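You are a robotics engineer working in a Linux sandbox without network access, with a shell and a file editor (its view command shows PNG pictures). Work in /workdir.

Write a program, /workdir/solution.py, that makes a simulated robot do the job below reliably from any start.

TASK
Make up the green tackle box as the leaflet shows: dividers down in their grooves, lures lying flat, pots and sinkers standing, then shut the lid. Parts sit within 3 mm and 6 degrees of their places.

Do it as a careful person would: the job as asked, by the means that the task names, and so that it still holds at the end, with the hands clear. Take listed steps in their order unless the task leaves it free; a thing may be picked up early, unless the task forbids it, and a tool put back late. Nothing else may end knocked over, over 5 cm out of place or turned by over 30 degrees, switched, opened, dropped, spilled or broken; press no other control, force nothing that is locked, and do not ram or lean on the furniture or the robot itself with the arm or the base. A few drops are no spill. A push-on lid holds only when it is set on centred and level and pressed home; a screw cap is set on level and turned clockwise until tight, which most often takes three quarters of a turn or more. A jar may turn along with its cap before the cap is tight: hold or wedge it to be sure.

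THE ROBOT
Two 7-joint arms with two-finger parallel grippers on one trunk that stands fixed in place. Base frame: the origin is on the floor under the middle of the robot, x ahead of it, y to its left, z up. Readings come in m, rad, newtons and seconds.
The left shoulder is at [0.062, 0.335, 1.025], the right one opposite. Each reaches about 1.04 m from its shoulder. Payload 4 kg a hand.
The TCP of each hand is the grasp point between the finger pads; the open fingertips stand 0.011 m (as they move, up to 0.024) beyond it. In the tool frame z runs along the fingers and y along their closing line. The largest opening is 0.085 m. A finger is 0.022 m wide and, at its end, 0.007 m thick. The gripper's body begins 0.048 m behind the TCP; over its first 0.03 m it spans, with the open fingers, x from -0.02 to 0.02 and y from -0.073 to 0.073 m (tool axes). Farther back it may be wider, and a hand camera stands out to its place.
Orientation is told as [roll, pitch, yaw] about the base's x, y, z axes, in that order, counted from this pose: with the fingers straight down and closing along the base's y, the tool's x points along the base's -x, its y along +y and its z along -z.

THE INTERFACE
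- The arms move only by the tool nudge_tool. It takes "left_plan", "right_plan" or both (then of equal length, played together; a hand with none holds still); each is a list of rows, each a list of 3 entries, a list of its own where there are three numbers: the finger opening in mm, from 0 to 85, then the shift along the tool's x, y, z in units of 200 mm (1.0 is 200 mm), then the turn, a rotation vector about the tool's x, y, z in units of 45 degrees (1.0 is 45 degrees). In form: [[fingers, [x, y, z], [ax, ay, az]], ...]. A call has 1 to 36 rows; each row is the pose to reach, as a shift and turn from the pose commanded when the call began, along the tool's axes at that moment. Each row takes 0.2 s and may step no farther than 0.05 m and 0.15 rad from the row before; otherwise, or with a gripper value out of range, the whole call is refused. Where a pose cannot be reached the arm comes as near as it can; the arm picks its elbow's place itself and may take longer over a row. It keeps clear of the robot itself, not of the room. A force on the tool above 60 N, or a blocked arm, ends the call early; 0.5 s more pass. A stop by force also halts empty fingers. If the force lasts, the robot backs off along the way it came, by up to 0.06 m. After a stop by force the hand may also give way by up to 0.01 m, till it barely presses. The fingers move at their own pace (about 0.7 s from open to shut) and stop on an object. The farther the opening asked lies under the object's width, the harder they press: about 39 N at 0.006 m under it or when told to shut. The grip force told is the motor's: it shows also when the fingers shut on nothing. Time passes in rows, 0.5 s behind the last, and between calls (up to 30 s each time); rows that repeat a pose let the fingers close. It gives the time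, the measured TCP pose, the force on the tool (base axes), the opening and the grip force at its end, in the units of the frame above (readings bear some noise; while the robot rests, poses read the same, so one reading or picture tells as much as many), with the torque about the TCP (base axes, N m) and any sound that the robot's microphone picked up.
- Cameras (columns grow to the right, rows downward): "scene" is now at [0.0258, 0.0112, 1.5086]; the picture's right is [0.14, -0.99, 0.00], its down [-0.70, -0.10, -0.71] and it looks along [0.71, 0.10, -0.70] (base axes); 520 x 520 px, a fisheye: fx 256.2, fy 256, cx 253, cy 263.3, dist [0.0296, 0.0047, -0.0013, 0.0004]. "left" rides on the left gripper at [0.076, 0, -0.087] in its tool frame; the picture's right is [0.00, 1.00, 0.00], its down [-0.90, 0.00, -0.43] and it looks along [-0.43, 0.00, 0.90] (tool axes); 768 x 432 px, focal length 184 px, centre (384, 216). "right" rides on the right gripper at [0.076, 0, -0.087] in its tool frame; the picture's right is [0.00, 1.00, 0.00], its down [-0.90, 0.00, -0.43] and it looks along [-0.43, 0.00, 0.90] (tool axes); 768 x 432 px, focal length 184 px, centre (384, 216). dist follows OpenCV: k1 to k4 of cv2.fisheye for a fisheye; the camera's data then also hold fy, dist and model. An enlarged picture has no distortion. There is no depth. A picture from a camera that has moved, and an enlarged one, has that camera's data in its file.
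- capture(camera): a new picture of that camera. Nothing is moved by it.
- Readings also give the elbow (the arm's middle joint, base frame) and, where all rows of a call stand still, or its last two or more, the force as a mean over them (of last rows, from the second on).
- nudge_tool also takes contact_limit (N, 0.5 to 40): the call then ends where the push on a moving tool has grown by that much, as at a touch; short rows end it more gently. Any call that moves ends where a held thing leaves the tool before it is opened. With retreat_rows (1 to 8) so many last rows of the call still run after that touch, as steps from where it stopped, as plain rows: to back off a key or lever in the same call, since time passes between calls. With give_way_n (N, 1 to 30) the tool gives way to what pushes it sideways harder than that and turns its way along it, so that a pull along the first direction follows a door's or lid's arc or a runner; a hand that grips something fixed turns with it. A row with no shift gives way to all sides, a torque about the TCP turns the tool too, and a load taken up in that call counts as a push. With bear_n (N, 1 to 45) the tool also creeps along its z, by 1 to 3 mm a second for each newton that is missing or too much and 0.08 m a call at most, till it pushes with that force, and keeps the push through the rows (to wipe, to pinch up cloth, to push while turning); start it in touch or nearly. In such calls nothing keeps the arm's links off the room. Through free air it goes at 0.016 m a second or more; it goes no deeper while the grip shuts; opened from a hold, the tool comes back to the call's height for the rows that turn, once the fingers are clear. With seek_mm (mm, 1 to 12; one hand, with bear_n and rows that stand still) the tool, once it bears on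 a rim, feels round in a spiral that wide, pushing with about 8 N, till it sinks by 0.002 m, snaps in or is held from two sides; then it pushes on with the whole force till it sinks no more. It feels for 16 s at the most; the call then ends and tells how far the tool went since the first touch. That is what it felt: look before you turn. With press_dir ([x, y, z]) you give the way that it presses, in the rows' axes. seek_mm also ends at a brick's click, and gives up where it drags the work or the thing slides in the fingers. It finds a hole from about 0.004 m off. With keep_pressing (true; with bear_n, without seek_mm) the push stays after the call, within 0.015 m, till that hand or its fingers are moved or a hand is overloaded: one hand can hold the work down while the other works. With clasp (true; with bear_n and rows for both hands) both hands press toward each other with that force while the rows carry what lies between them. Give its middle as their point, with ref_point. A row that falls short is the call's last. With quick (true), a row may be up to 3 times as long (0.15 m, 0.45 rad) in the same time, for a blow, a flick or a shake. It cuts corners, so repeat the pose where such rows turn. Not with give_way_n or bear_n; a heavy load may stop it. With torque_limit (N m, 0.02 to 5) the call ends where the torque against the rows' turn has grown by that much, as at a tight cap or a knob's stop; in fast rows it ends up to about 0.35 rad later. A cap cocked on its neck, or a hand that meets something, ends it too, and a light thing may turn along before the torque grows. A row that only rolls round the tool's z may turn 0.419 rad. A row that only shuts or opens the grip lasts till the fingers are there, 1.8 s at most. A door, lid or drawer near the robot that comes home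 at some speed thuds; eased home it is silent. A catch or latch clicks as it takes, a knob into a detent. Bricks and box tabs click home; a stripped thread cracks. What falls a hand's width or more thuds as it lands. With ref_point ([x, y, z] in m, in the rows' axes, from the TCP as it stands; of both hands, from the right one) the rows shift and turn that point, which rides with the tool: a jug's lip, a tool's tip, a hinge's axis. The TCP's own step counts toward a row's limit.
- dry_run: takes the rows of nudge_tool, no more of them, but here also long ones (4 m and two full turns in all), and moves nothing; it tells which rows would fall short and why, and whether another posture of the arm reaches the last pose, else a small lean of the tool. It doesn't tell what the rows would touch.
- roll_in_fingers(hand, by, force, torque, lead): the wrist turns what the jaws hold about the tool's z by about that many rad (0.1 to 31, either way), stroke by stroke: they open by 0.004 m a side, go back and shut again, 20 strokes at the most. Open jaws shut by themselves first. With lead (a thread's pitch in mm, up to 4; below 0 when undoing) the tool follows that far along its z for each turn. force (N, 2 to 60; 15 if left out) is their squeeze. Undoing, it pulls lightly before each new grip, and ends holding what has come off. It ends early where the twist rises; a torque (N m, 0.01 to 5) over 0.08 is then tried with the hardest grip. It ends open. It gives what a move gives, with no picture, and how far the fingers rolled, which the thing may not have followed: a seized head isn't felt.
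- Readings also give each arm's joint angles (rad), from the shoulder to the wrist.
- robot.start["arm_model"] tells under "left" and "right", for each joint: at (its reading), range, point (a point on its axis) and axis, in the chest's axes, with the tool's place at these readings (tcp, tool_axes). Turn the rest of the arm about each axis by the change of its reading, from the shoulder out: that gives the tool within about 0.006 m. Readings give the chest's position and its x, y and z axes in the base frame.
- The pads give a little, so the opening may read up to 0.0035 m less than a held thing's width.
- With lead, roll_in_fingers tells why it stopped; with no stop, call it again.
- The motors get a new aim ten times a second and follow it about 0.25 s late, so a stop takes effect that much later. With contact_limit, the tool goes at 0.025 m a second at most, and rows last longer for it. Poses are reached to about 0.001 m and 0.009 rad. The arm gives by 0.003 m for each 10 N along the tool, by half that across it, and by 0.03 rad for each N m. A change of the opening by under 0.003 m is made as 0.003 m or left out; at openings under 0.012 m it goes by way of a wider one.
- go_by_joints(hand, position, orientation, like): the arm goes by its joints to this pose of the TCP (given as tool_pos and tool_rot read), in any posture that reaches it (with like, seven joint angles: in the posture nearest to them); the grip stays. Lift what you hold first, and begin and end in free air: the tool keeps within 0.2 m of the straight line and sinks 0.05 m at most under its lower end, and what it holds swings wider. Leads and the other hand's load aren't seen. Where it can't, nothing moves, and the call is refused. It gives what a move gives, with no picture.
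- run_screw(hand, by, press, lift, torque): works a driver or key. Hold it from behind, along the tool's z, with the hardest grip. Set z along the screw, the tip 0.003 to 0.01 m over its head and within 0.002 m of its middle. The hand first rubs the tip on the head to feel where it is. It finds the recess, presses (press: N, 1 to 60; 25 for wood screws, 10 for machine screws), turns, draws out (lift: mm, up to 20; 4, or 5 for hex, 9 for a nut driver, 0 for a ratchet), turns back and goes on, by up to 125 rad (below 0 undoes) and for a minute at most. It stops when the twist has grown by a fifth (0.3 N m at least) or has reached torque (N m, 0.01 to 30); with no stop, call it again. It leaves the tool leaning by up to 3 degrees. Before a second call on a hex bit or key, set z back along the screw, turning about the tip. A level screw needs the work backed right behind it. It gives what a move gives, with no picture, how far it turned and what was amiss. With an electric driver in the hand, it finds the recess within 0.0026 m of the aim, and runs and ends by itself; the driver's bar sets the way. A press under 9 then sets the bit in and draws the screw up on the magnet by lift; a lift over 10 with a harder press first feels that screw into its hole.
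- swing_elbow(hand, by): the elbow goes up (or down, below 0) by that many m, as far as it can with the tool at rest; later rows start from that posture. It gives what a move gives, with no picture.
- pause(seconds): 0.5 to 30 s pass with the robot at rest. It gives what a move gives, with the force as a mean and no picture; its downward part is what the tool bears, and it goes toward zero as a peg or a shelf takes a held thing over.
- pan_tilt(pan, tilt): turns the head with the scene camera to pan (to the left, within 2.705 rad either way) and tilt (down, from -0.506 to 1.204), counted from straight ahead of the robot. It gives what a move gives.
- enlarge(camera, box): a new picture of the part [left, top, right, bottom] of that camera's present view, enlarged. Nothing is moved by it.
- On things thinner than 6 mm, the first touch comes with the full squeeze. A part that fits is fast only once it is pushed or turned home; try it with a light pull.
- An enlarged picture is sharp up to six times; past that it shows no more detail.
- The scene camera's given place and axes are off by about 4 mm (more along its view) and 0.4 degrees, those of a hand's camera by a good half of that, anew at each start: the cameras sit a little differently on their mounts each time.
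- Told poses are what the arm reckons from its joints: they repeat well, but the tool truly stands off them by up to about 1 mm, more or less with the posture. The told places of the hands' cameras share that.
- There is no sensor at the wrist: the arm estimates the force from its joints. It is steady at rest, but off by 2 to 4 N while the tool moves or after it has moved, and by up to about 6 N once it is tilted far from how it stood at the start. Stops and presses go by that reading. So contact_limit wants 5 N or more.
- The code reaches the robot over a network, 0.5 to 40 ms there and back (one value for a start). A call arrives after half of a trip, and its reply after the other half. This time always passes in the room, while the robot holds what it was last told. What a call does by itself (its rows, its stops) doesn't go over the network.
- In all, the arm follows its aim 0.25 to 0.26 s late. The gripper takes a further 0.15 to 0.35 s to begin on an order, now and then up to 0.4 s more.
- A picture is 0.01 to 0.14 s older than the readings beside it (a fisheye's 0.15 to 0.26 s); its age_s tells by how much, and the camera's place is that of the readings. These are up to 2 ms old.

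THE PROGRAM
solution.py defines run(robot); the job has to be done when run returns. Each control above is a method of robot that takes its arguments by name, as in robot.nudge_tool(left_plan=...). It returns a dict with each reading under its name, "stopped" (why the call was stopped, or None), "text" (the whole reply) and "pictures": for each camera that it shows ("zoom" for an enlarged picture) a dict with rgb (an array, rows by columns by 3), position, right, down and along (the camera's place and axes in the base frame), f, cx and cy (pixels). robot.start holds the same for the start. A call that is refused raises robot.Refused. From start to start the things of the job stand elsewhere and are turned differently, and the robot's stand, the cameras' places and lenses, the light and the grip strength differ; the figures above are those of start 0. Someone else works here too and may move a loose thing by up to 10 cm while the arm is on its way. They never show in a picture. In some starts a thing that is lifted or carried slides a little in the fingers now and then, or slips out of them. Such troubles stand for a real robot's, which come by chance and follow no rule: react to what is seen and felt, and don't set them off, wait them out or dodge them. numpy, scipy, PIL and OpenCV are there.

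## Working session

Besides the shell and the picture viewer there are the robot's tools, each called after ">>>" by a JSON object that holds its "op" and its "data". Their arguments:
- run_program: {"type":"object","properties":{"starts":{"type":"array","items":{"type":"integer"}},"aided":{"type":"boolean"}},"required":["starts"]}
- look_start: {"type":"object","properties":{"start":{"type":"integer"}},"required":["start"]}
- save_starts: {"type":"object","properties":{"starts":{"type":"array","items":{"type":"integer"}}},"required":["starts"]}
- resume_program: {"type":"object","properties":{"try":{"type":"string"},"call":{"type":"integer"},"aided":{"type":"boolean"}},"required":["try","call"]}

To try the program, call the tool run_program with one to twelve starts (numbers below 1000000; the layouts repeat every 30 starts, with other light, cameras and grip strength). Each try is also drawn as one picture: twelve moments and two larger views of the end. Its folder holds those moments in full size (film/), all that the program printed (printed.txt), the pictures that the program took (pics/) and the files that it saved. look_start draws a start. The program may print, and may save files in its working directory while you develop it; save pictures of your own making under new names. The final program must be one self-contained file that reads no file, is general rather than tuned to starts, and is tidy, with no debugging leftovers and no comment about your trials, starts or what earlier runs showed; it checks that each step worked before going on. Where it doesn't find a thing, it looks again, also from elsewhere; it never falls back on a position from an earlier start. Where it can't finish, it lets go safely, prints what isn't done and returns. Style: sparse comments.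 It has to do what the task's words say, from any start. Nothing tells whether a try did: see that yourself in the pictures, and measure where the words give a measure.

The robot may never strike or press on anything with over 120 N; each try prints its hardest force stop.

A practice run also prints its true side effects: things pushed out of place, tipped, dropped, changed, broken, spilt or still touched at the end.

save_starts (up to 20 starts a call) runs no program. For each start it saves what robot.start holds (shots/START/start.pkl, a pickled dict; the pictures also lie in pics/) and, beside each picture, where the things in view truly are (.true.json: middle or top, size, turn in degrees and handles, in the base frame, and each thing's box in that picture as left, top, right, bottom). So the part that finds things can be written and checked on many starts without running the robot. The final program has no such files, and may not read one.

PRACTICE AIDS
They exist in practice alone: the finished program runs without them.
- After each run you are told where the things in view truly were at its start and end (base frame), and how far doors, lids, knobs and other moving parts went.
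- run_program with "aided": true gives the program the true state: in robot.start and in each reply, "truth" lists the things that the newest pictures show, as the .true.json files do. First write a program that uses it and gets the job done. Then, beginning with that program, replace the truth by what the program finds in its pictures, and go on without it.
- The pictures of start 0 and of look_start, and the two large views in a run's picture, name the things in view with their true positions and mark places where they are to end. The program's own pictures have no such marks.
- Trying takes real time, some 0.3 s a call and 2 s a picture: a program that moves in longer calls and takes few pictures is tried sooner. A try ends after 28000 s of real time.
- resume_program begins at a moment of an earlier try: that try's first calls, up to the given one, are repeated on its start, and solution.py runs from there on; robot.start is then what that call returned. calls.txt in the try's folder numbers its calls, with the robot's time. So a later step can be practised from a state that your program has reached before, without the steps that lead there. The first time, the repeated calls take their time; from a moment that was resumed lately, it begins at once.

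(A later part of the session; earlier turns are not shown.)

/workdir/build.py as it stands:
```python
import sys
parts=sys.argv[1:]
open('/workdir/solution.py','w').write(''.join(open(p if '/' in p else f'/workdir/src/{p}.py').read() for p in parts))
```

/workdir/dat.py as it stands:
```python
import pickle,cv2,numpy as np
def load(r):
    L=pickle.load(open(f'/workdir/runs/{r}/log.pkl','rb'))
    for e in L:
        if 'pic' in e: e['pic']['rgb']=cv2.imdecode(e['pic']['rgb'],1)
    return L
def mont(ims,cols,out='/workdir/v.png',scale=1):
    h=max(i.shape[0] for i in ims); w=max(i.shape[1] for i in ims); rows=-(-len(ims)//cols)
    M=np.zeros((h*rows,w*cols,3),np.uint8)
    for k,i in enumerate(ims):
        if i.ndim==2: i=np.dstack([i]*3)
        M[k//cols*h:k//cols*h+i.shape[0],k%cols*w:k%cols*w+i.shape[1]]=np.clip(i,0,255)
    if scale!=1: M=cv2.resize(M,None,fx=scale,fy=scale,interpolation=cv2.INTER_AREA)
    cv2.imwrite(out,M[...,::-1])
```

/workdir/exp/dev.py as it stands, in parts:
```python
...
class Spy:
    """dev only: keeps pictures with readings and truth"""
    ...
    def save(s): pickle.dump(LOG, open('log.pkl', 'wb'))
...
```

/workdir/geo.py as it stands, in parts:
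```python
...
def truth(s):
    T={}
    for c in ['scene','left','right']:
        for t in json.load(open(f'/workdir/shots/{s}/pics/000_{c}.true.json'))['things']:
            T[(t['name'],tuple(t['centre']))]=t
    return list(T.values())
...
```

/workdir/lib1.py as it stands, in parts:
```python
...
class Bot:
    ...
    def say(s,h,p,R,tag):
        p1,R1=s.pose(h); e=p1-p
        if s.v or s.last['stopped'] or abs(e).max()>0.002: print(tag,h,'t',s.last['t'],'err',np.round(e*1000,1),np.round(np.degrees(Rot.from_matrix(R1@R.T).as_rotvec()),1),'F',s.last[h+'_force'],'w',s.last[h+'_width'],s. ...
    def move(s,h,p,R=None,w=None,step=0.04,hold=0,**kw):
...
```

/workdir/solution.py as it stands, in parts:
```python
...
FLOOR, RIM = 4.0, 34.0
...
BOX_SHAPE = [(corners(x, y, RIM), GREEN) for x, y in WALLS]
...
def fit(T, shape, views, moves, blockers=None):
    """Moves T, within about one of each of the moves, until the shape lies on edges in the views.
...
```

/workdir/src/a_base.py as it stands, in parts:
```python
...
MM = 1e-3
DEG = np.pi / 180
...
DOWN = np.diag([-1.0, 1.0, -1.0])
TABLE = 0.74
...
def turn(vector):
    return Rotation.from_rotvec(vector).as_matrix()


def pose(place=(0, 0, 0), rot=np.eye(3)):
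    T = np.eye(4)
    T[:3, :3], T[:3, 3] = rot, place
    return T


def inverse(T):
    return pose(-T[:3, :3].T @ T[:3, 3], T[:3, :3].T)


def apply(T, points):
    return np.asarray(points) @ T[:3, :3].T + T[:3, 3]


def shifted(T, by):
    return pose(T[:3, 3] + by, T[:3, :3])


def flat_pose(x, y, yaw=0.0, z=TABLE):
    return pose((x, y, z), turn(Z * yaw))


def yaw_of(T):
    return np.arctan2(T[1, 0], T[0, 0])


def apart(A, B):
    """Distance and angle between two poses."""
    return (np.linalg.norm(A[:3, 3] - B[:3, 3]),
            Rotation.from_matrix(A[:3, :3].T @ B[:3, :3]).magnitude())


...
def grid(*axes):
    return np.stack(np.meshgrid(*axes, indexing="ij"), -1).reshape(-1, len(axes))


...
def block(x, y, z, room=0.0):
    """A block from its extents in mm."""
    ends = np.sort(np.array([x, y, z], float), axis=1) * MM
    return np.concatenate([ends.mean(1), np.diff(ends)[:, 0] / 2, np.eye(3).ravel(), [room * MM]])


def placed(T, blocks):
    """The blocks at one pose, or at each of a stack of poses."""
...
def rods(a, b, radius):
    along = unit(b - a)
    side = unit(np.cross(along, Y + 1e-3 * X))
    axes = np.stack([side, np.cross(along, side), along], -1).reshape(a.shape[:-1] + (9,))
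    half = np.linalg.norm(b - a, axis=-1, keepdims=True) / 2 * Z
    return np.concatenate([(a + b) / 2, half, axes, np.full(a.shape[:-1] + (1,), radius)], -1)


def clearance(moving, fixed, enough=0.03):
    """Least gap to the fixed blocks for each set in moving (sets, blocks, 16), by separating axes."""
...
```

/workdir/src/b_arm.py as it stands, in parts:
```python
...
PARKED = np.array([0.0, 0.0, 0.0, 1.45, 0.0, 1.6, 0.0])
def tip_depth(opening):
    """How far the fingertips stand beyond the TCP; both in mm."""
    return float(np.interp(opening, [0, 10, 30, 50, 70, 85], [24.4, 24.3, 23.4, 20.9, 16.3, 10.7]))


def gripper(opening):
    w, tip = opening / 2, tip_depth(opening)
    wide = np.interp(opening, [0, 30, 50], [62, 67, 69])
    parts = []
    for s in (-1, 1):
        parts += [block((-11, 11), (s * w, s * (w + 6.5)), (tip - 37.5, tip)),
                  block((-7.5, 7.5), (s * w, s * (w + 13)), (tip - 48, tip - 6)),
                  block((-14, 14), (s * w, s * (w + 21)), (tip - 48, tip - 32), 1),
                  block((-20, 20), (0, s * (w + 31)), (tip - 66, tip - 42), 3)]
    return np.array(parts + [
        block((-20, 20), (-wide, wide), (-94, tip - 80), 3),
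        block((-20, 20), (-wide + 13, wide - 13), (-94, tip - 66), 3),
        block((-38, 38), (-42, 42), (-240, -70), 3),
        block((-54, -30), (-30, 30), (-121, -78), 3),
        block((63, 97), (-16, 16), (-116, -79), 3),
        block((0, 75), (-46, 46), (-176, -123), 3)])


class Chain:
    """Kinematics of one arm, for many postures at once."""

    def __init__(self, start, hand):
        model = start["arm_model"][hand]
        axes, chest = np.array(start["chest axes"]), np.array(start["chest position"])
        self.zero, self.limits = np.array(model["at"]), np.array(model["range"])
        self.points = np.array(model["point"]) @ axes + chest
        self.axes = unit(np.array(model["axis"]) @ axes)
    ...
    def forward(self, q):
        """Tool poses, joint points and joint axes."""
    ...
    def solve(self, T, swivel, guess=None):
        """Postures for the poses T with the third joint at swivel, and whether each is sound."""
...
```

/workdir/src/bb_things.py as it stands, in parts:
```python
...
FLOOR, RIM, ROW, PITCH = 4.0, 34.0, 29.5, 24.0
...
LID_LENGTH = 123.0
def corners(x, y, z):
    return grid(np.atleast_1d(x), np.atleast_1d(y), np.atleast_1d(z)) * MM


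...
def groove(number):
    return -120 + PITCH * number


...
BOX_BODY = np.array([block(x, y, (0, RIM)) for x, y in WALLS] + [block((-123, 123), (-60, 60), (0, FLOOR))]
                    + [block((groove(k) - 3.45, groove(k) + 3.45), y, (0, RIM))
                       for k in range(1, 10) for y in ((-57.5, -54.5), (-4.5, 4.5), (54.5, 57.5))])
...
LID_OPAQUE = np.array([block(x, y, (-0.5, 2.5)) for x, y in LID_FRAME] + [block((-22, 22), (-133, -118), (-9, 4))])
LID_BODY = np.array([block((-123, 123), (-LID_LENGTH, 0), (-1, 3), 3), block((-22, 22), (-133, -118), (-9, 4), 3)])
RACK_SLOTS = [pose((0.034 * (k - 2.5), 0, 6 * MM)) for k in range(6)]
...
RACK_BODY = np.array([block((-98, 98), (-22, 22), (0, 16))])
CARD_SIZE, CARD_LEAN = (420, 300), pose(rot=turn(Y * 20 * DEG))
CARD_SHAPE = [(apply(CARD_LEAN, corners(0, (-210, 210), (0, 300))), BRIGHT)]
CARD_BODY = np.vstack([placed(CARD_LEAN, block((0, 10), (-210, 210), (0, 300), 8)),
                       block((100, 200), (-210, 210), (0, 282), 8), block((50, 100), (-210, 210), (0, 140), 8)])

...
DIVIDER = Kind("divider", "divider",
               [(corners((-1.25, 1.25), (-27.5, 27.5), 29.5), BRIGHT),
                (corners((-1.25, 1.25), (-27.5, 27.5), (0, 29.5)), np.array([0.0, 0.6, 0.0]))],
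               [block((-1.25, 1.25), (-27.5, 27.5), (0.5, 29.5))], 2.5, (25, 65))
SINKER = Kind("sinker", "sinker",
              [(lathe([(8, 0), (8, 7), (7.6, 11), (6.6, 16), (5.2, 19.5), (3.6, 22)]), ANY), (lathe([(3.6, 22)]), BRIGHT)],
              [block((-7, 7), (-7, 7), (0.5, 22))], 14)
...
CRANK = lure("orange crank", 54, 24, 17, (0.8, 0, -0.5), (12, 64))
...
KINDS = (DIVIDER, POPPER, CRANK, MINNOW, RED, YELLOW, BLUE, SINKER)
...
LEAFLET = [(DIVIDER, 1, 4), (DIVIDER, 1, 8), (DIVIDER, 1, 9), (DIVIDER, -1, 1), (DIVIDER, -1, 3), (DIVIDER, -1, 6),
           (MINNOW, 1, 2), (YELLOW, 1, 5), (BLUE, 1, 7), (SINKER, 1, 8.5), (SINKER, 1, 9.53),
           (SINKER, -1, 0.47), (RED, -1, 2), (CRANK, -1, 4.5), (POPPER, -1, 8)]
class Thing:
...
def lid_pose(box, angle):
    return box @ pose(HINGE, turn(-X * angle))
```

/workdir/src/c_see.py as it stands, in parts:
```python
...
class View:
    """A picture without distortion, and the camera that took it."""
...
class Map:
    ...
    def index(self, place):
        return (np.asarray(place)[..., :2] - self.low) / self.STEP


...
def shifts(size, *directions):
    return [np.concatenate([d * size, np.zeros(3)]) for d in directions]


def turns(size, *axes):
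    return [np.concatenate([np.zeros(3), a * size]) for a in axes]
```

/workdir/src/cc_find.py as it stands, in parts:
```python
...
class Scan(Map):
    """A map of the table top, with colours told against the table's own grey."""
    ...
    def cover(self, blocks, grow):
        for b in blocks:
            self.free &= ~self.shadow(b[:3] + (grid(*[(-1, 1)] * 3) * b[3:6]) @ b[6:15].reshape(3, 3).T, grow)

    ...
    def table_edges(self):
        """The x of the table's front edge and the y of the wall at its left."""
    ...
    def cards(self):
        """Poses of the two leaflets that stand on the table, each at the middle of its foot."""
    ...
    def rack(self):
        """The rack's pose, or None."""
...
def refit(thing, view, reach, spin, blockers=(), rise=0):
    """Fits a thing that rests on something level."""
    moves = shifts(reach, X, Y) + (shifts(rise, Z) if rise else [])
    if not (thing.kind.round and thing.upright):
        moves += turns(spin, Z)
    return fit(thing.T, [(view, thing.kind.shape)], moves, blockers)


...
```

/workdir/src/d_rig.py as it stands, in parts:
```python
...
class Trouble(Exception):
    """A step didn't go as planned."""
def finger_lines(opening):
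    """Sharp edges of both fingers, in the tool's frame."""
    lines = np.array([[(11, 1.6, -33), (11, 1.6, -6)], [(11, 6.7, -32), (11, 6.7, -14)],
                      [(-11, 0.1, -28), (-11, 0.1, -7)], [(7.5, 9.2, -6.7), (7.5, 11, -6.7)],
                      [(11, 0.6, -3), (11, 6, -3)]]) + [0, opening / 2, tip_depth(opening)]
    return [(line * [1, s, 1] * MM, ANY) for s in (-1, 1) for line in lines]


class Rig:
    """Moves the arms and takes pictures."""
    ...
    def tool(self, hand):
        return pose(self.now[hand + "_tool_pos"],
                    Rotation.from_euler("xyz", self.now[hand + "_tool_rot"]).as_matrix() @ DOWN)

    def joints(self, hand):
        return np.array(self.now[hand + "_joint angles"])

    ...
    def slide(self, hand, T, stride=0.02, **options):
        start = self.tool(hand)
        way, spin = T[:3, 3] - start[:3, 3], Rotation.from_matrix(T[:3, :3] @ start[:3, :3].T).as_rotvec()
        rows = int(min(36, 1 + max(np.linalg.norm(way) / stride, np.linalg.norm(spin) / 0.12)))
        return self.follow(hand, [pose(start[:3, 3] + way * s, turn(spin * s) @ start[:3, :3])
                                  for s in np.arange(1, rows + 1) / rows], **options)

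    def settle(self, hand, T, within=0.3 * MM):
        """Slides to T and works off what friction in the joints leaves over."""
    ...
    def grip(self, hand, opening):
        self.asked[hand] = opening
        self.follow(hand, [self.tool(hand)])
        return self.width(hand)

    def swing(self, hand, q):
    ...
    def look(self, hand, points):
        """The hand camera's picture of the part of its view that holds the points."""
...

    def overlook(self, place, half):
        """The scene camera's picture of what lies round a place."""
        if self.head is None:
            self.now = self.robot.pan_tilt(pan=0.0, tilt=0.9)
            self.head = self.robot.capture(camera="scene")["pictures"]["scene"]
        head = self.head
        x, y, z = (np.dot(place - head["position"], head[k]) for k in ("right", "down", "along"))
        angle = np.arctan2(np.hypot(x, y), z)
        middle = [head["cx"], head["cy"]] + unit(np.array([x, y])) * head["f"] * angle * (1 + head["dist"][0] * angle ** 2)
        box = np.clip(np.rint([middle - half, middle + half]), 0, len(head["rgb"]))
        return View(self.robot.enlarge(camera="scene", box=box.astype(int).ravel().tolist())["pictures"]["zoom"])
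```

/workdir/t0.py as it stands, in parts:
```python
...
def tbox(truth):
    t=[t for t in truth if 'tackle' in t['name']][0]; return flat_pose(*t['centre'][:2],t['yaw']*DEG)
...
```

```bash
cd /workdir && python - <<'E'
import re
p='src/bb_things.py'; s=open(p).read()
s=s.replace("turn(Y * 20 * DEG))","turn(Y * 29 * DEG))")
s=s.replace("block((100, 200), (-210, 210), (0, 282), 8), block((50, 100), (-210, 210), (0, 140), 8)])","block((140, 200), (-210, 210), (0, 262), 8), block((70, 140), (-210, 210), (0, 125), 8)])")
open(p,'w').write(s)
p='src/b_arm.py'; s=open(p).read()
s=re.sub(r"CAMERA = .*\n","",s); open(p,'w').write(s)
p='src/d_rig.py'; s=open(p).read()
s=s.replace('''    def overlook(self''','''    def calibrate(self, hand):
        """Finds how the hand's camera sits on its mount, from where it sees the fingers."""
        sights, mount = [], self.mounts[hand]
        for opening in (85, 20):
            width = self.grip(hand, opening)
            view = self.look(hand, apply(self.tool(hand), corners((-11, 11), (-width / 2 - 22, width / 2 + 22), (-20, 30))))
            view.camera, view.blockers = mount, view.blockers[:0]
            sights.append((view, finger_lines(width)))
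        moves = shifts(7 * MM, mount[:3, 0], mount[:3, 1]) + shifts(12 * MM, mount[:3, 2])
        T, _ = fit(pose(), sights, moves)
        T, quality = fit(T, sights, [move / 5 for move in moves] + turns(0.1 * DEG, X, Y) + turns(0.4 * DEG, Z))
        if quality > 0.5:
            self.mounts[hand] = inverse(T) @ mount
        return quality > 0.5

    def overlook(self''')
open(p,'w').write(s)
E
cat > src/e_plan.py <<'E'


# ---------------------------------------------------------------- planning

class World:
    """What stands where. Packed parts are kept by their place in the leaflet, in the box's frame."""

    def __init__(self):
        self.front = self.wall = self.box = self.lid = self.rack = None
        self.cards, self.loose, self.packed = [], [], {}

    def room(self):
        front, wall, top = self.front / MM, self.wall / MM, TABLE / MM
        back = max([front + 630] + [card[0, 3] / MM + 170 for card in self.cards])
        return np.vstack([block((front, back), (-1200, wall), (top - 40, top)),
                          block((-500, 1500), (wall, wall + 300), (0, 2500), 12),
                          block((back, back + 300), (-1500, 1500), (0, 2500), 12),
                          block((-150, 160), (-420, 420), (0, 940), 10), block((-60, 70), (-60, 60), (0, 1600), 20)]
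                         + [placed(card, CARD_BODY) for card in self.cards])

    def things(self, without=None):
        packed = [Thing(LEAFLET[k][0], self.box @ T) for k, T in self.packed.items()]
        return [thing for thing in self.loose + packed if thing is not without]

    def parts(self, without=None):
        return np.vstack([placed(self.box, BOX_BODY)] + ([] if self.rack is None else [placed(self.rack, RACK_BODY)])
                         + [placed(thing.T, thing.kind.body) for thing in self.things(without)])

    def blocks(self, without=None, lid=True):
        return np.vstack([self.room(), self.parts(without), placed(lid_pose(self.box, self.lid), LID_BODY)[:2 * lid]])

    def screens(self, without=None):
        """The blocks that can't be seen through."""
        return np.vstack([self.parts(without), placed(lid_pose(self.box, self.lid), LID_OPAQUE)])

    def seat(self, slot):
        _, row, number = LEAFLET[slot]
        return self.box @ pose(np.array([groove(number), row * ROW, FLOOR]) * MM)


class Hold:
    """A way to hold a part: the tool's pose in the part's frame, and the openings (mm) that go with it."""

    def __init__(self, kind, pitch, point, bite=0.0, heading=0, price=0.0):
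        self.pitch, self.price = pitch, price + (pitch / 30) ** 2 + 0.01 * max(0, -pitch)
        self.wide, self.shut, self.loose = {"divider": (18, 0, 9), "sinker": (32, 8, 18), "pot": (46, 24, 30),
                                            "lure": (kind.width + 20, kind.width - 4, kind.width + 2)}[kind.form]
        corner = 0 if bite else -11 * np.clip(pitch / 45, -1, 1)
        rot = turn(Z * heading * DEG) @ turn(Y * pitch * DEG) @ DOWN
        self.tool = pose((np.array(point) - rot @ [corner, 0, tip_depth(kind.width) - bite]) * MM, rot)


def holds(kind):
    if kind is DIVIDER:
        return [Hold(kind, pitch, (0, 0, 29.5), 13 - abs(pitch) / 15, 90) for pitch in (0, 12, -12, 25, -25, 40, -40)]
    if kind is SINKER:
        return [Hold(kind, 45, (0, 0, 13.5))] + [Hold(kind, pitch, (0, 0, 8)) for pitch in (0, 25, -25, 45, -42)]
    if kind.round:
        return [Hold(kind, pitch, (0, 0, 19 - abs(pitch) / 30)) for pitch in (0, 12, -12, 25, -25, 40, -40)]
    return [Hold(kind, pitch, (12 * (kind is not CRANK), 0, 4.5), heading=heading)
            for pitch in (0, 12, -12, 25, -25, 40, -40) for heading in (0, 180)]


def spun(T, step):
    return T @ np.array([pose(rot=turn(Z * a * DEG)) for a in np.arange(0, 360, step)])


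class Stance:
    """One end of a move: the part's pose, the way up from it and the arm's posture up there."""

    def __init__(self, price, T, lift, q):
        self.price, self.T, self.lift, self.q = price, T, lift, q


class Planner:
    SWIVELS = np.array([0, 0.35, -0.35, 0.7, -0.7, 1.1, -1.1])

    def __init__(self, rig, world):
        self.rig, self.world = rig, world

    def postures(self, hand, paths, fixed):
        """For each path of tool poses, the price and the first posture of the arm's best way along it."""
        chain, count = self.rig.chains[hand], len(self.SWIVELS)
        swivel, q, first = np.tile(self.SWIVELS, len(paths)), None, None
        price = 0.4 * np.abs(swivel)
        for T in np.repeat(paths, count, axis=0).transpose(1, 0, 2, 3):
            before = q
            q, sound = chain.solve(T, swivel, q)
            first = q if first is None else first
            gap = clearance(chain.links(q)[1], fixed)
            sound &= (gap > 0) & (np.abs(q[:, 6]) < 2.85) & (np.abs(q[:, 5]) > 0.25) & (q[:, 3] > 0.3)
            if before is not None:
                sound &= np.abs(q - before).max(1) < 1
            strain = 6 * np.maximum(0, 0.75 - q[:, 3]) + 2 * np.maximum(0, 0.6 - np.abs(q[:, 5])) + 0.05 * q[:, 6] ** 2
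            price += np.where(sound, strain + 60 * (0.03 - gap), np.inf) / paths.shape[1]
        best = price.reshape(-1, count).argmin(1) + count * np.arange(len(paths))
        return price[best], first[best]

    def stances(self, kind, hold, poses, opening, without, slanted):
        """Each hand's best stance for a part that rests at one of the poses."""
        fixed = self.world.blocks(without)
        tools, lifts = poses @ hold.tool, np.tile(0.07 * Z, (len(poses), 1))
        extra = np.zeros(len(poses))
        if slanted and hold.pitch:
            poses, tools = np.tile(poses, (2, 1, 1)), np.tile(tools, (2, 1, 1))
            lifts, extra = np.vstack([lifts, -0.11 * tools[:len(lifts), :3, 2]]), np.append(extra, extra + 1)
        paths = np.repeat(tools[:, None], 5, axis=1)
        paths[..., :3, 3] += lifts[:, None] * np.array([1, 0.7, 0.4, 0.15, 0])[:, None]
        gap = np.minimum(clearance(placed(paths, gripper(opening)).reshape(len(paths), -1, 16), fixed[1:]),
                         clearance(placed(tools, gripper(kind.width)), fixed[:1]) * 20)
        load = placed(paths[:, :3] @ inverse(hold.tool), kind.body).reshape(len(paths), -1, 16)
        free = np.flatnonzero((gap > 0.2 * MM) & (clearance(load, fixed) > 0))
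        found = {}
        for hand in HANDS if len(free) else ():
            price, q = self.postures(hand, paths[free][:, [0, -1]], fixed)
            price += extra[free] + 3 / (1 + gap[free] / MM) - 20 * gap[free]
            k = price.argmin()
            if np.isfinite(price[k]):
                found[hand] = Stance(price[k], poses[free[k]], lifts[free[k]], q[k])
        return found

    def move(self, thing, targets):
        """The cheapest way to bring a thing to one of the poses: hand, hold and both stances; or None."""
        kind, found = thing.kind, []
        for hold in holds(kind):
            if any(price < hold.price for price, *_ in found):
                continue
            poses = spun(thing.T, 15 if kind.round else 180 if kind is DIVIDER else 360)
            picks = self.stances(kind, hold, poses, hold.wide, thing, True)
            puts = self.stances(kind, hold, targets, hold.loose, thing, False) if picks else {}
            found += [(hold.price + picks[hand].price + puts[hand].price, hand, hold, picks[hand], puts[hand])
                      for hand in HANDS if hand in picks and hand in puts]
        return min(found, key=lambda f: f[0], default=None)

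    def route(self, hand, goal, load):
        """Postures that lead to the goal without touching anything; load is in the tool's frame."""
        chain, start = self.rig.chains[hand], self.rig.joints(hand)
        other = HANDS[hand == "left"]
        T, links = self.rig.chains[other].links(self.rig.joints(other))
        fixed = np.vstack([self.world.blocks(), links[0], placed(T[0], gripper(self.rig.width(other)))])
        body = np.vstack([gripper(self.rig.width(hand)), *load])

        def gap(a, b):
            T, links = chain.links(np.linspace(a, b, 2 + int(np.abs(a - b)[:6].max() / 0.03 + abs(a - b)[6] / 0.15)))
            return clearance(np.concatenate([links, placed(T, body)], 1), fixed).min()

        def detours(q):
            T = chain.forward(q)[0][0]
            backed, sound = chain.solve(shifted(T, -0.09 * T[:3, 2])[None], q[2], q[None])
            return [q, *backed[sound], *(q + np.outer([0.15, 0.35], [0, -1, 0, 0, 0, 0, 0])),
                    np.concatenate([q[:1] - 0.5 * q[2], PARKED[1:6], q[6:]])]

        def length(path):
            return sum(np.abs(b - a).max() + 0.5 for a, b in itertools.pairwise(path) if a is not b)

        paths = sorted(([start, a, b, goal] for a in detours(start) for b in detours(goal)), key=length)
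        ends, best = (gap(start, start), gap(goal, goal)), (-np.inf, None)
        for path in paths:
            needed = np.minimum([ends[0], min(ends) if path[1] is start or path[2] is goal else 1, ends[1]], 0.025) - 3 * MM
            spare = min(gap(a, b) - least for (a, b), least in zip(itertools.pairwise(path), needed))
            best = max(best, (spare, path), key=lambda f: f[0])
            if spare >= 0:
                break
        if best[0] < -0.015:
            raise Trouble("no free way for the arm")
        return [b for a, b in itertools.pairwise(best[1]) if a is not b]
E
cat > t3.py <<'E'
from t0 import *
class FakeRobot:
    def __init__(s,st): s.start=st
def kind_of(name): return [k for k in KINDS if k.name.split()[0 if k is not DIVIDER else 0] in name and k.name in name][0]
ENV=pickle.load(open('env.pkl','rb')) if os.path.exists('env.pkl') else {}
def world(s):
    tr=geo.truth(s); w=World(); w.box=tbox(tr); w.lid=125*DEG
    xs=[t['centre'][0] for t in tr]
    w.front,w.wall,w.cards=ENV.get(s,(min(xs)-0.07,max(0.5,max(t['centre'][1] for t in tr)+0.07),[]))
    for t in tr:
        if 'tackle' in t['name']: continue
        k=[k for k in KINDS if k.name in t['name']][0]
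        w.loose.append(Thing(k,flat_pose(*t['centre'][:2],t['yaw']*DEG,TABLE+0.006*(k is DIVIDER))))
    D=[t.T for t in w.loose if t.kind is DIVIDER]
    w.rack=flat_pose(*np.mean([T[:2,3] for T in D],0),yaw_of(D[0]))
    return w
if __name__=='__main__':
  for s in map(int,sys.argv[1:]) if sys.argv[1:] else range(30):
    rig=Rig(FakeRobot(geo.start(s))); w=world(s); P=Planner(rig,w); out=[]; t=time.time()
    for slot,(kind,_,_) in enumerate(LEAFLET):
        tg=spun(w.seat(slot),180 if kind is SINKER or not kind.round else 5)
        if kind is SINKER: tg=tg.copy(); tg[:,2,3]+=0.0065
        best=None
        for th in [x for x in w.loose if x.kind is kind]:
            m=P.move(th,tg)
            if m and (best is None or m[0]<best[0][0]): best=(m,th)
            if best and best[0][0]<4: break
        if best: m,th=best; out.append(f"{m[1][0].upper()}{m[2].pitch}:{m[0]:.0f}")
        else: th=[x for x in w.loose if x.kind is kind][0]; out.append('--'+kind.name[:3]+'--')
        w.loose.remove(th); w.packed[slot]=inverse(w.box)@w.seat(slot)
    print(s,' '.join(out),f'{time.time()-t:.0f}s',flush=True)
E
cat > t4.py <<'E'
from t0 import *
ENV={}
for r in sorted(os.path.basename(r) for r in glob.glob('runs/01[23]_*')):
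    L=load(r); V=[View(e['pic']) for e in L if e['tag']=='tile']; s=int(r.split('start')[1])
    m=Scan(V); front,wall=m.table_edges(); m.free&=(m.points[...,0]>front)&(m.points[...,1]<wall-0.01)
    ENV[s]=(front,wall,m.cards())
pickle.dump(ENV,open('env.pkl','wb'))
E
python t4.py; timeout 500 python t3.py 0 2 4 6 11 13 15 17 19 23 25 26
```

```text
0 --div-- --div-- --div-- --div-- --div-- --div-- --gre-- --yel-- --blu-- --sin-- R0:3 L0:3 L0:3 L0:2 L0:2 9s
2 --div-- --div-- --div-- --div-- --div-- --div-- --gre-- --yel-- --blu-- --sin-- L0:4 R0:4 R0:2 L0:2 --whi-- 9s
4 --div-- --div-- --div-- --div-- --div-- --div-- --gre-- --yel-- --blu-- --sin-- R0:3 R0:3 R0:2 --ora-- --whi-- 8s
6 --div-- --div-- --div-- --div-- --div-- --div-- --gre-- --yel-- --blu-- --sin-- --sin-- --sin-- --red-- R0:2 L0:2 6s
11 --div-- --div-- --div-- --div-- --div-- --div-- --gre-- --yel-- --blu-- --sin-- R0:3 L45:5 L0:3 L0:2 L0:2 8s
13 --div-- --div-- --div-- --div-- --div-- --div-- --gre-- --yel-- --blu-- --sin-- --sin-- R45:4 R0:2 L0:2 L0:2 8s
15 --div-- --div-- --div-- --div-- --div-- --div-- --gre-- --yel-- --blu-- --sin-- R0:3 R45:5 R0:2 R0:2 L0:2 8s
17 --div-- --div-- --div-- --div-- --div-- --div-- --gre-- --yel-- --blu-- --sin-- R45:5 L45:6 R0:4 R0:2 L0:2 8s
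19 --div-- --div-- --div-- --div-- --div-- --div-- --gre-- --yel-- --blu-- --sin-- R0:5 L45:5 R0:2 L0:4 --whi-- 8s
23 --div-- --div-- --div-- --div-- --div-- --div-- --gre-- --yel-- --blu-- --sin-- L0:3 R0:3 R0:3 --ora-- --whi-- 8s
25 --div-- --div-- --div-- --div-- --div-- --div-- --gre-- --yel-- --blu-- --sin-- R0:3 R0:3 L0:3 L0:2 --whi-- 7s
26 --div-- --div-- --div-- --div-- --div-- --div-- --gre-- --yel-- --blu-- --sin-- R0:3 R45:5 R0:4 --ora-- L0:2 7s
```

```bash
cd /workdir && cat > t5.py <<'E'
from t3 import *
s=0; rig=Rig(FakeRobot(geo.start(s))); w=world(s); P=Planner(rig,w)
for k in range(6): w.packed[k]=inverse(w.box)@w.seat(k)
for slot in (6,7,8,9,12,13,14):
    kind=LEAFLET[slot][0]
    for h in holds(kind)[:4]:
        tg=spun(w.seat(slot),180 if kind is SINKER or not kind.round else 5)
        if kind is SINKER: tg[:,2,3]+=0.0065
        g=placed(tg@h.tool,gripper(h.loose))
        a=clearance(g,w.parts()); b=clearance(g,placed(lid_pose(w.box,w.lid),LID_BODY)); k=np.minimum(a,b).argmax()
        print(slot,kind.name,h.pitch,k,(a[k]/MM).round(2),(b[k]/MM).round(2))
E
python t5.py
```

```text
6 green minnow 0 0 1.05 -5.14
6 green minnow 0 0 1.05 -5.14
6 green minnow 12 1 1.0 -7.71
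6 green minnow 12 1 1.0 -7.71
7 yellow shot pot 0 8 -1.24 -1.82
7 yellow shot pot 12 42 -0.72 0.9
7 yellow shot pot -12 6 -0.72 0.9
7 yellow shot pot 25 66 -1.4 0.34
8 blue swivel pot 0 28 -1.24 -1.82
8 blue swivel pot 12 42 -0.72 0.9
8 blue swivel pot -12 6 -0.72 0.9
8 blue swivel pot 25 42 -1.4 0.34
9 sinker 45 0 0.88 -5.3
9 sinker 0 0 -0.25 2.28
9 sinker 25 1 -4.68 -4.08
9 sinker -25 0 -4.68 -4.08
12 red bead pot 0 29 0.55 30.0
12 red bead pot 12 6 -0.72 30.0
12 red bead pot -12 6 -0.72 30.0
12 red bead pot 25 30 -1.4 30.0
13 orange crank 0 0 1.05 30.0
13 orange crank 0 0 1.05 30.0
13 orange crank 12 1 -1.0 30.0
13 orange crank 12 0 -1.0 30.0
14 white popper 0 1 1.05 30.0
14 white popper 0 1 1.05 30.0
14 white popper 12 0 -0.0 30.0
14 white popper 12 1 -0.0 30.0
```

```bash
cd /workdir && python - <<'E'
p='src/b_arm.py'; s=open(p).read()
a=s.index("def gripper(opening)"); b=s.index("class Chain")
s=s[:a]+'''def gripper(opening):
    w, tip = opening / 2, tip_depth(opening)
    out, back = (np.interp(opening, [0, 10, 30, 50, 85], at) for at in ([56, 58, 60.5, 63, 63], [64, 67, 72, 77, 88]))
    parts = []
    for s in (-1, 1):
        link = rods(np.array([0, s * (w + 24.5), tip - 50]) * MM, np.array([0, s * out, -back]) * MM, 6.5 * MM)
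        link[3] = 7 * MM
        parts += [block((-11, 11), (s * w, s * (w + 6.5)), (tip - 37.5, tip)),
                  block((-7.5, 7.5), (s * w, s * (w + 13)), (tip - 48, tip - 6)),
                  block((-7.5, 7.5), (s * w, s * (w + 21)), (tip - 50, tip - 34)),
                  block((-20, 20), (0, s * (w + 13)), (-75, tip - 39)), link]
    return np.array(parts + [
        block((-8, 8), (-out, out), (-90, -back), 6.5),
        block((-38, 38), (-42, 42), (-240, -70), 2),
        block((-54, -30), (-30, 30), (-121, -78), 3),
        block((63, 97), (-16, 16), (-116, -79), 3),
        block((0, 75), (-46, 46), (-176, -123), 3)])


'''+s[b:]
open(p,'w').write(s)
p='src/bb_things.py'; s=open(p).read()
s=s.replace("LID_BODY = np.array([block((-123, 123), (-LID_LENGTH, 0), (-1, 3), 3), block((-22, 22), (-133, -118), (-9, 4), 3)])","LID_BODY = np.array([block((-123, 123), (-LID_LENGTH, 0), (-0.5, 3), 1), block((-22, 22), (-133, -118), (-9, 4), 2)])")
open(p,'w').write(s)
p='src/e_plan.py'; s=open(p).read()
s=s.replace("paths[:, :3] @ inverse","paths[:, :2] @ inverse")
open(p,'w').write(s)
E
python t5.py; timeout 500 python t3.py 0 2 4 6 11 13 15 17 19 23 25 26
```

```text
6 green minnow 0 0 1.05 3.76
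6 green minnow 0 0 1.05 3.76
6 green minnow 12 1 1.0 2.66
6 green minnow 12 0 1.0 2.66
7 yellow shot pot 0 29 0.3 4.35
7 yellow shot pot 12 42 -0.72 3.28
7 yellow shot pot -12 42 -0.72 3.69
7 yellow shot pot 25 6 -1.4 -0.49
8 blue swivel pot 0 29 0.3 4.35
8 blue swivel pot 12 6 -0.72 3.69
8 blue swivel pot -12 42 -0.72 3.69
8 blue swivel pot 25 42 -1.4 2.68
9 sinker 45 0 0.88 6.72
9 sinker 0 0 -0.25 9.59
9 sinker 25 1 -4.68 8.29
9 sinker -25 0 -4.68 8.29
12 red bead pot 0 29 0.55 30.0
12 red bead pot 12 6 -0.72 30.0
12 red bead pot -12 6 -0.72 30.0
12 red bead pot 25 30 -1.4 30.0
13 orange crank 0 0 1.05 30.0
13 orange crank 0 0 1.05 30.0
13 orange crank 12 1 -1.0 30.0
13 orange crank 12 0 -1.0 30.0
14 white popper 0 1 1.05 30.0
14 white popper 0 1 1.05 30.0
14 white popper 12 0 -0.0 30.0
14 white popper 12 1 -0.0 30.0
0 L0:1 L0:2 L0:2 L0:1 L0:1 L0:1 L0:2 --yel-- R0:4 L45:4 R0:3 L0:3 L0:3 L0:2 L0:2 7s
2 L0:1 L0:1 L12:2 L0:1 R12:2 L25:3 L0:2 R0:4 --blu-- L45:5 L45:4 R0:4 R0:2 L0:2 --whi-- 8s
4 L0:1 L0:1 L0:2 L-12:2 R0:1 R0:1 R0:3 R0:3 L0:4 R45:5 R0:3 R0:3 R0:2 --ora-- --whi-- 7s
6 L-12:2 L0:2 R0:2 R0:2 R0:1 R0:1 R0:2 --yel-- L0:3 L45:5 R45:8 --sin-- --red-- R0:2 L0:2 5s
11 L0:1 L0:1 L0:2 L-12:2 L0:1 L0:1 L12:3 --yel-- L0:3 R45:5 R0:3 L45:5 L0:3 L0:2 L0:2 7s
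13 L0:1 L0:1 L0:2 L0:2 L0:1 R25:2 L0:2 R0:3 R0:3 R45:5 R0:3 R45:4 R0:2 L0:2 L0:2 7s
15 L0:2 L0:2 L0:2 R0:2 R0:1 R0:1 L0:3 --yel-- R0:3 R45:5 R0:3 R0:3 R0:2 R0:2 L0:2 6s
17 L0:1 L0:1 L0:2 L0:1 L0:1 L0:1 L0:2 R0:3 R0:3 R45:5 L45:6 R45:7 R0:4 R0:2 L0:2 7s
19 L0:1 L0:1 L0:1 L12:2 R12:1 R25:2 R-25:4 --yel-- --blu-- L45:5 R45:4 L45:4 R0:2 L0:4 --whi-- 6s
23 L0:2 L-12:2 L-12:2 R0:1 R0:1 R0:1 --gre-- R0:3 L0:3 L45:5 L0:3 L0:3 R0:3 --ora-- --whi-- 6s
25 L-12:2 L0:1 L-12:2 L-12:3 --div-- --div-- L-12:3 R0:3 R0:3 L45:5 L0:3 R0:3 L0:3 L0:2 R0:4 7s
26 R12:3 L0:1 L0:2 R25:2 R12:2 R0:1 R12:3 R0:3 --blu-- R45:5 L0:4 R45:5 R0:4 --ora-- L0:2 7s
```

```bash
cd /workdir && python - <<'E'
p='src/e_plan.py'; s=open(p).read()
s=s.replace('''    def postures(self, hand, paths, fixed):
''','''    def other_arm(self, hand, parked=False):
        other = HANDS[hand == "left"]
        T, links = self.rig.chains[other].links(PARKED if parked else self.rig.joints(other))
        return np.vstack([links[0], placed(T[0], block((-70, 70), (-70, 70), (-240, 25), 25))])

    def postures(self, hand, paths, fixed):
''')
s=s.replace('''        price = 0.4 * np.abs(swivel)
''','''        price, fixed = 0.4 * np.abs(swivel), np.vstack([fixed, self.other_arm(hand, parked=True)])
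''')
s=s.replace('''        other = HANDS[hand == "left"]
        T, links = self.rig.chains[other].links(self.rig.joints(other))
        fixed = np.vstack([self.world.blocks(), links[0], placed(T[0], gripper(self.rig.width(other)))])
''','''        fixed = np.vstack([self.world.blocks(), self.other_arm(hand)])
''')
s=s.replace('''    def route(self''','''    def clear_spots(self, thing):
        """Places to put a thing down for a new grip, the handiest first; each as a set of poses."""
        world = self.world
        if thing.kind is DIVIDER:
            slots = [world.rack @ slot for slot in RACK_SLOTS]
            taken = [other.T for other in world.loose]
            return [spun(T, 180) for T in sorted(slots, key=lambda T: np.linalg.norm(T[:2, 3] - [0.3, 0]))
                    if all(apart(T, other)[0] > 0.015 for other in taken)]
        spots = grid(np.arange(world.front + 0.07, 0.64, 0.03), np.arange(-0.36, 0.37, 0.04), [TABLE + 0.02])
        gap = clearance(rods(spots, spots + 0.15 * Z, 0)[:, None], world.blocks()[1:], 0.11)
        price = np.linalg.norm(spots[:, :2] - [0.45, 0], axis=1) - 5 * gap
        return [spun(flat_pose(*spots[k, :2]), 30) for k in np.argsort(price)[:24:3] if gap[k] > 0.05]

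    def relay(self, thing, targets):
        """A move to a place from which the thing can be brought to one of the targets, or None."""
        for spot in self.clear_spots(thing):
            first = self.move(thing, spot)
            if first:
                here, thing.T = thing.T, first[-1].T
                second = self.move(thing, targets)
                thing.T = here
                if second:
                    return first

    def route(self''')
s=s.replace('''        return self.box @ pose(np.array([groove(number), row * ROW, FLOOR]) * MM)
''','''        return self.box @ pose(np.array([groove(number), row * ROW, FLOOR]) * MM)

    def releases(self, slot):
        """The poses in which a part may be let go at its seat."""
        kind = LEAFLET[slot][0]
        return spun(shifted(self.seat(slot), Z * SINKER_DROP * (kind is SINKER)), 5 if kind.form == "pot" else 180)
''')
s=s.replace('''class World:''','''SINKER_DROP = 6.3 * MM


class World:''')
s=s.replace('''        for hold in holds(kind):
            if any''','''        for hold in holds(kind)[:1 if kind is SINKER and targets[0, 2, 3] > TABLE + MM else None]:
            if any''')
open(p,'w').write(s)
p='t3.py'; s=open(p).read()
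s=s.replace('''        tg=spun(w.seat(slot),180 if kind is SINKER or not kind.round else 5)
        if kind is SINKER: tg=tg.copy(); tg[:,2,3]+=0.0065
''','''        tg=w.releases(slot)
''').replace('''out.append('--'+kind.name[:3]+'--')''','''m=P.relay(th,tg); out.append(f'({kind.name[:3]} {m[1][0].upper()}{m[2].pitch})' if m else '--'+kind.name[:3]+'--')''')
open(p,'w').write(s)
E
cat > src/f_job.py <<'E'


# ---------------------------------------------------------------- the job

def around(T, kind, margin):
    low, high = kind.cloud.min(0) / MM - margin, kind.cloud.max(0) / MM + margin
    return apply(T, corners(*zip(low, high)))


class Job:
    def __init__(self, robot):
        self.rig, self.world = Rig(robot), World()
        self.planner = Planner(self.rig, self.world)
        self.held = None

    def travel(self, hand, goal):
        load = [placed(self.held.T, self.held.kind.body)] if self.held else []
        for q in self.planner.route(hand, goal, load):
            self.rig.swing(hand, q)

    def park(self, hand):
        q = np.append(PARKED[:6], np.clip(self.rig.joints(hand)[6], -1.6, 1.6))
        if np.abs(q - self.rig.joints(hand)).max() > 0.1:
            self.rig.swing(hand, q) if self.world.box is None else self.travel(hand, q)

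    def survey(self):
        world = self.world
        views = [self.rig.overlook(np.array([x, y, TABLE]), half) for x, half in ((0.38, 64), (0.72, 56)) for y in (0.36, 0, -0.36)]
        scan = Scan(views)
        world.front, world.wall = scan.table_edges()
        scan.free &= (scan.points[..., 0] > world.front) & (scan.points[..., 1] < world.wall - 0.01)
        world.cards = scan.cards()
        for card in world.cards:
            scan.cover(placed(card, CARD_BODY), 3)
        scan.free &= scan.points[..., 0] < max(card[0, 3] for card in world.cards) + 0.17
        world.box, world.lid = scan.box()
        scan.cover(placed(world.box, [block((-123, 123), (-61, 64), (0, RIM))]), 3)
        scan.cover(placed(lid_pose(world.box, world.lid), LID_OPAQUE), 2)
        world.rack = scan.rack()
        scan.cover(placed(world.rack, [block((-98, 98), (-28, 28), (0, 36))]), 3)
        world.loose = [Thing(DIVIDER, world.rack @ slot) for slot in RACK_SLOTS]
        for kind in KINDS[1:]:
            world.loose += scan.things(kind, 3 if kind is SINKER else 1)

    def see_thing(self, hand, thing, reach, spin):
        view = self.rig.look(hand, around(thing.T, thing.kind, reach / MM + 6))
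        thing.T, thing.quality = refit(thing, view, reach, spin, [self.world.screens(thing)])
        print("   see", thing.kind.name, round(thing.quality, 2))

    def see_box(self, hand, reach):
        world = self.world
        view = self.rig.look(hand, apply(world.box, corners((-130, 130), (-68, 68), RIM)))
        blockers = [placed(self.rig.tool(hand) @ self.held.T, self.held.kind.body)] if self.held else []
        box, quality = fit(world.box, [(view, BOX_SHAPE)], shifts(reach, X, Y) + shifts(2 * MM, Z) + turns(reach * 6, Z), blockers)
        print("   box", np.round((inverse(world.box) @ box)[:3, 3] / MM, 1), round(quality, 2))
        world.box = box

    def see_held(self, hand):
        held, tool = self.held, self.rig.tool(hand)
        view = self.rig.look(hand, around(tool @ held.T, held.kind, 8))
        x, y, z = tool[:3, :3].T
        T, quality = fit(tool @ held.T, [(view, held.kind.shape)], shifts(4 * MM, x, z) + shifts(MM, y) + turns(5 * DEG, y))
        D = inverse(tool) @ T
        print("   held", np.round((D[:3, 3] - held.T[:3, 3]) / MM, 1), np.round(Rotation.from_matrix(D[:3, :3] @ held.T[:3, :3].T).as_rotvec() / DEG, 1), round(quality, 2))

    def take(self, hand, thing, hold, stance):
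        rig = self.rig
        self.park(HANDS[hand == "left"])
        thing.T = stance.T
        self.travel(hand, stance.q)
        rig.grip(hand, hold.wide)
        self.see_thing(hand, thing, 14 * MM, 12 * DEG)
        rig.slide(hand, shifted(thing.T @ hold.tool, 0.35 * stance.lift))
        self.see_thing(hand, thing, 3 * MM, 3 * DEG)
        rig.settle(hand, shifted(thing.T @ hold.tool, 0.3 * stance.lift), 0.6 * MM)
        if rig.slide(hand, thing.T @ hold.tool, 0.008, contact_limit=10):
            raise Trouble("something is in the fingers' way")
        rig.settle(hand, thing.T @ hold.tool, 0.5 * MM)
        width = rig.grip(hand, hold.shut)
        print("   grip", round(width, 1), rig.now[hand + "_grip_force"])
        self.world.loose.remove(thing)
        self.held = Thing(thing.kind, inverse(rig.tool(hand)) @ thing.T)
        rig.slide(hand, shifted(rig.tool(hand), stance.lift))

    def put(self, hand, hold, stance, boxed):
        rig, world, kind = self.rig, self.world, self.held.kind
        local = inverse(world.box) @ stance.T
        self.travel(hand, stance.q)

        def goal(above=0.0):
            return shifted(world.box @ local if boxed else stance.T, above * Z) @ inverse(self.held.T)

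        if boxed:
            self.see_box(hand, 14 * MM)
        above = 0.034 - SINKER_DROP * (kind is SINKER) if boxed else 0.016
        rig.slide(hand, goal(above + 0.002))
        self.see_held(hand)
        if boxed:
            self.see_box(hand, 2 * MM)
        rig.settle(hand, goal(above))
        stop = rig.slide(hand, goal(-0.5 * MM), 0.008, contact_limit=7)
        print("   down", np.round(apply(inverse(world.box @ local if boxed else stance.T), apply(rig.tool(hand) @ self.held.T, np.zeros(3))) / MM, 1), stop, rig.now[hand + "_force"], rig.width(hand))
        print("   open", rig.grip(hand, hold.loose))
        self.held = None
        rig.slide(hand, shifted(rig.tool(hand), 0.025 * Z), 0.008)
        rig.slide(hand, shifted(rig.tool(hand), 0.045 * Z))
        return world.box @ local if boxed else stance.T

    def pack(self, slot):
        kind, world = LEAFLET[slot][0], self.world
        for _ in range(3):
            things, targets = [thing for thing in world.loose if thing.kind is kind], world.releases(slot)
            moves = [(self.planner.move(thing, targets), thing) for thing in things]
            moves = [(move, thing) for move, thing in moves if move]
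            boxed = bool(moves)
            (price, hand, hold, pick, put), thing = min(moves, key=lambda m: m[0][0]) if boxed else (self.planner.relay(things[0], targets), things[0])
            print(slot, kind.name, hand, hold.pitch, round(price, 1), "box" if boxed else "relay")
            self.rig.robot.tag = kind.name
            self.take(hand, thing, hold, pick)
            T = self.put(hand, hold, put, boxed)
            if boxed:
                T = shifted(T, -Z * SINKER_DROP * (kind is SINKER))
                seen = Thing(kind, T)
                self.see_thing(hand, seen, 5 * MM, 6 * DEG)
                print("   seen", np.round((inverse(world.box) @ seen.T - inverse(world.box) @ T)[:3, 3] / MM, 1))
                world.packed[slot] = inverse(world.box) @ T
                return
            world.loose.append(Thing(kind, T))

    def run(self):
        for hand in HANDS:
            self.park(hand)
            self.rig.calibrate(hand)
        self.survey()
        for slot in range(len(LEAFLET)):
            self.pack(slot)
        for hand in HANDS:
            self.park(hand)
E
cat > exp/x.py <<'E'

def run(robot):
    robot=Spy(robot); job=Job(robot)
    try: job.run()
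    except Exception:
        import traceback; print(traceback.format_exc())
    robot.save()
E
cat > b.sh <<'E'
python /workdir/build.py a_base b_arm bb_things c_see cc_find d_rig e_plan f_job "$@"
E
sh b.sh exp/dev.py exp/x.py; timeout 550 python t3.py 0 2 4 6 19 23 25 26
```

```text
0 L0:1 L0:2 L0:2 L0:1 L0:1 L0:1 L0:2 (yel R0) R0:4 L45:5 L45:5 L45:5 L0:3 L0:2 L0:2 9s
2 L0:1 L0:1 L12:2 L0:1 R12:2 L25:3 L0:2 R0:4 (blu R0) L45:5 L45:5 R45:5 R0:2 L0:2 --whi-- 11s
4 L0:1 L0:1 L0:2 L-12:2 L0:1 L0:1 L0:3 R0:3 L0:4 R45:5 L45:5 L45:5 R0:2 --ora-- (whi L12) 6s
6 L-12:2 L0:2 L-12:2 L-12:2 L0:1 L0:1 R0:2 (yel R12) L0:3 R45:5 R45:8 --sin-- (red R-25) R0:2 L0:2 8s
19 L0:1 L0:1 L0:1 L12:2 L12:2 R25:2 R-25:4 (yel L25) (blu R25) L45:5 R45:5 L45:5 R0:2 L0:4 --whi-- 8s
23 L0:2 L-12:2 L-12:2 L-12:2 L0:1 L0:1 --gre-- R0:3 R0:3 L45:5 L45:5 R45:5 R0:3 --ora-- (whi L-25) 6s
25 L-12:2 L0:1 L-12:2 L-12:3 --div-- --div-- L-12:3 R0:3 R0:3 L45:5 R45:5 R45:5 R0:3 L0:2 R0:4 5s
26 R-12:2 L0:1 L0:2 R25:3 R12:4 L-12:2 R12:3 R0:3 (blu R40) R45:5 L45:5 R45:5 R0:4 (ora L0) L0:2 9s
```

>>> {"op": "run_program", "data": {"starts": [9], "aided": true}}

```text
start 9: the program ran to its end; ended at 118 s after 86 calls; force stops 0; side effects: none; picture: runs/015_start9/film.png
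truly, at the start (base frame, m): green tackle box middle [0.575, 0.03, 0.757], turned -90.0 degrees; box divider middle [0.408, 0.437, 0.761], turned -80.0 degrees; box divider middle [0.414, 0.403, 0.761], turned -80.0 degrees; box divider middle [0.42, 0.37, 0.761], turned -80.0 degrees; box divider middle [0.426, 0.336, 0.761], turned -80.0 degrees; box divider middle [0.432, 0.303, 0.761], turned -80.0 degrees; box divider middle [0.438, 0.269, 0.761], turned -80.0 degrees; green minnow lure middle [0.576, 0.495, 0.748], turned 66.0 degrees; white popper lure middle [0.541, 0.401, 0.748], turned 142.0 degrees; orange crank lure middle [0.635, 0.229, 0.748], turned -82.0 degrees; yellow shot pot middle [0.462, 0.045, 0.753], turned 35.0 degrees; blue swivel pot middle [0.503, -0.162, 0.753], turned 29.0 degrees; red bead pot middle [0.474, -0.301, 0.753], turned -140.0 degrees; bell sinker middle [0.46, -0.022, 0.753], turned 89.0 degrees; bell sinker middle [0.575, -0.155, 0.753], turned 149.0 degrees; bell sinker middle [0.554, -0.334, 0.753], turned 72.0 degrees
truly, at the end (base frame, m): green tackle box middle [0.575, 0.03, 0.757], turned -90.0 degrees; box divider middle [0.408, 0.437, 0.761], turned -80.0 degrees; box divider middle [0.414, 0.403, 0.761], turned -80.0 degrees; box divider middle [0.42, 0.37, 0.761], turned -80.0 degrees; box divider middle [0.5, 0.277, 0.755], turned -121.0 degrees; box divider middle [0.604, -0.042, 0.759], turned 90.0 degrees; box divider middle [0.604, 0.055, 0.759], turned 90.0 degrees; green minnow lure middle [0.576, 0.495, 0.748], turned 66.0 degrees; white popper lure middle [0.541, 0.401, 0.748], turned 142.0 degrees; orange crank lure middle [0.635, 0.229, 0.748], turned -82.0 degrees; yellow shot pot middle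 [0.462, 0.045, 0.753], turned 35.0 degrees; blue swivel pot middle [0.503, -0.162, 0.753], turned 29.0 degrees; red bead pot middle [0.474, -0.301, 0.753], turned -140.0 degrees; bell sinker middle [0.46, -0.022, 0.753], turned 89.0 degrees; bell sinker middle [0.575, -0.155, 0.753], turned 149.0 degrees; bell sinker middle [0.554, -0.334, 0.753], turned 72.0 degrees
0 divider left 0 1.5 box
   see divider 0.86
   see divider 0.87
   grip 2.4 32.1
   box [-1.9  6.6 -0.3] 0.8
   held [-0.5 -0.1 -1.5] [-0.  -1.5 -0. ] 0.81
   box [-0.5 -0.   0. ] 0.78
   down [-0.2 -0.3  0.2] None [-0.4, 0.6, 1.4] 2.4
   open 10.0
   see divider 0.93
   seen [-0.3 -0.4  0. ]
1 divider left 0 1.5 box
   see divider 0.91
   see divider 0.86
   grip 2.4 32.7
   box [-0.1 -0.1  0.6] 0.79
   held [ 0.5  0.5 -2. ] [-0.  -0.8 -0. ] 0.81
   box [ 0.1 -0.  -0.5] 0.79
   down [ 0.1 -0.1 -0. ] None [-0.4, -1.6, 1.3] 2.4
   open 10.0
   see divider 0.93
   seen [-0.7 -0.2  0. ]
2 divider left 0 2.0 box
   see divider 0.9
   see divider 0.89
   grip 2.4 32.3
   [86 118s] stopped (left hand): the held thing left the tool; the commanded pose is now the measured one
Traceback (most recent call last):
  File "solution.py", line 1134, in run
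    try: job.run()
         ~~~~~~~^^
  File "solution.py", line 1102, in run
    self.pack(slot)
    ~~~~~~~~~^^^^^^
  File "solution.py", line 1086, in pack
    T = self.put(hand, hold, put, boxed)
  File "solution.py", line 1054, in put
    self.travel(hand, stance.q)
    ~~~~~~~~~~~^^^^^^^^^^^^^^^^
  File "solution.py", line 985, in travel
    self.rig.swing(hand, q)
    ~~~~~~~~~~~~~~^^^^^^^^^
  File "solution.py", line 727, in swing
    raise Trouble(self.now["stopped"])
<run_path>.Trouble: stopped (left hand): the held thing left the tool; the commanded pose is now the measured one
```

```bash
cd /workdir && ls runs/015_start9 runs/015_start9/film; tail -8 runs/015_start9/calls.txt | cut -c1-330
```

```text
runs/015_start9:
calls.txt
film
film.png
log.pkl
pics
printed.txt
solution.py

runs/015_start9/film:
00_0s.png
01_5s.png
02_14s.png
03_27s.png
04_45s.png
05_51s.png
06_70s.png
07_76s.png
08_91s.png
09_105s.png
10_118s.png
11_118s.png
79 108.3 s nudge_tool
80 109.7 s nudge_tool
81 110.4 s nudge_tool
82 111.2 s nudge_tool
83 111.9 s nudge_tool
84 113.0 s nudge_tool
85 114.3 s nudge_tool
86 117.7 s go_by_joints
```

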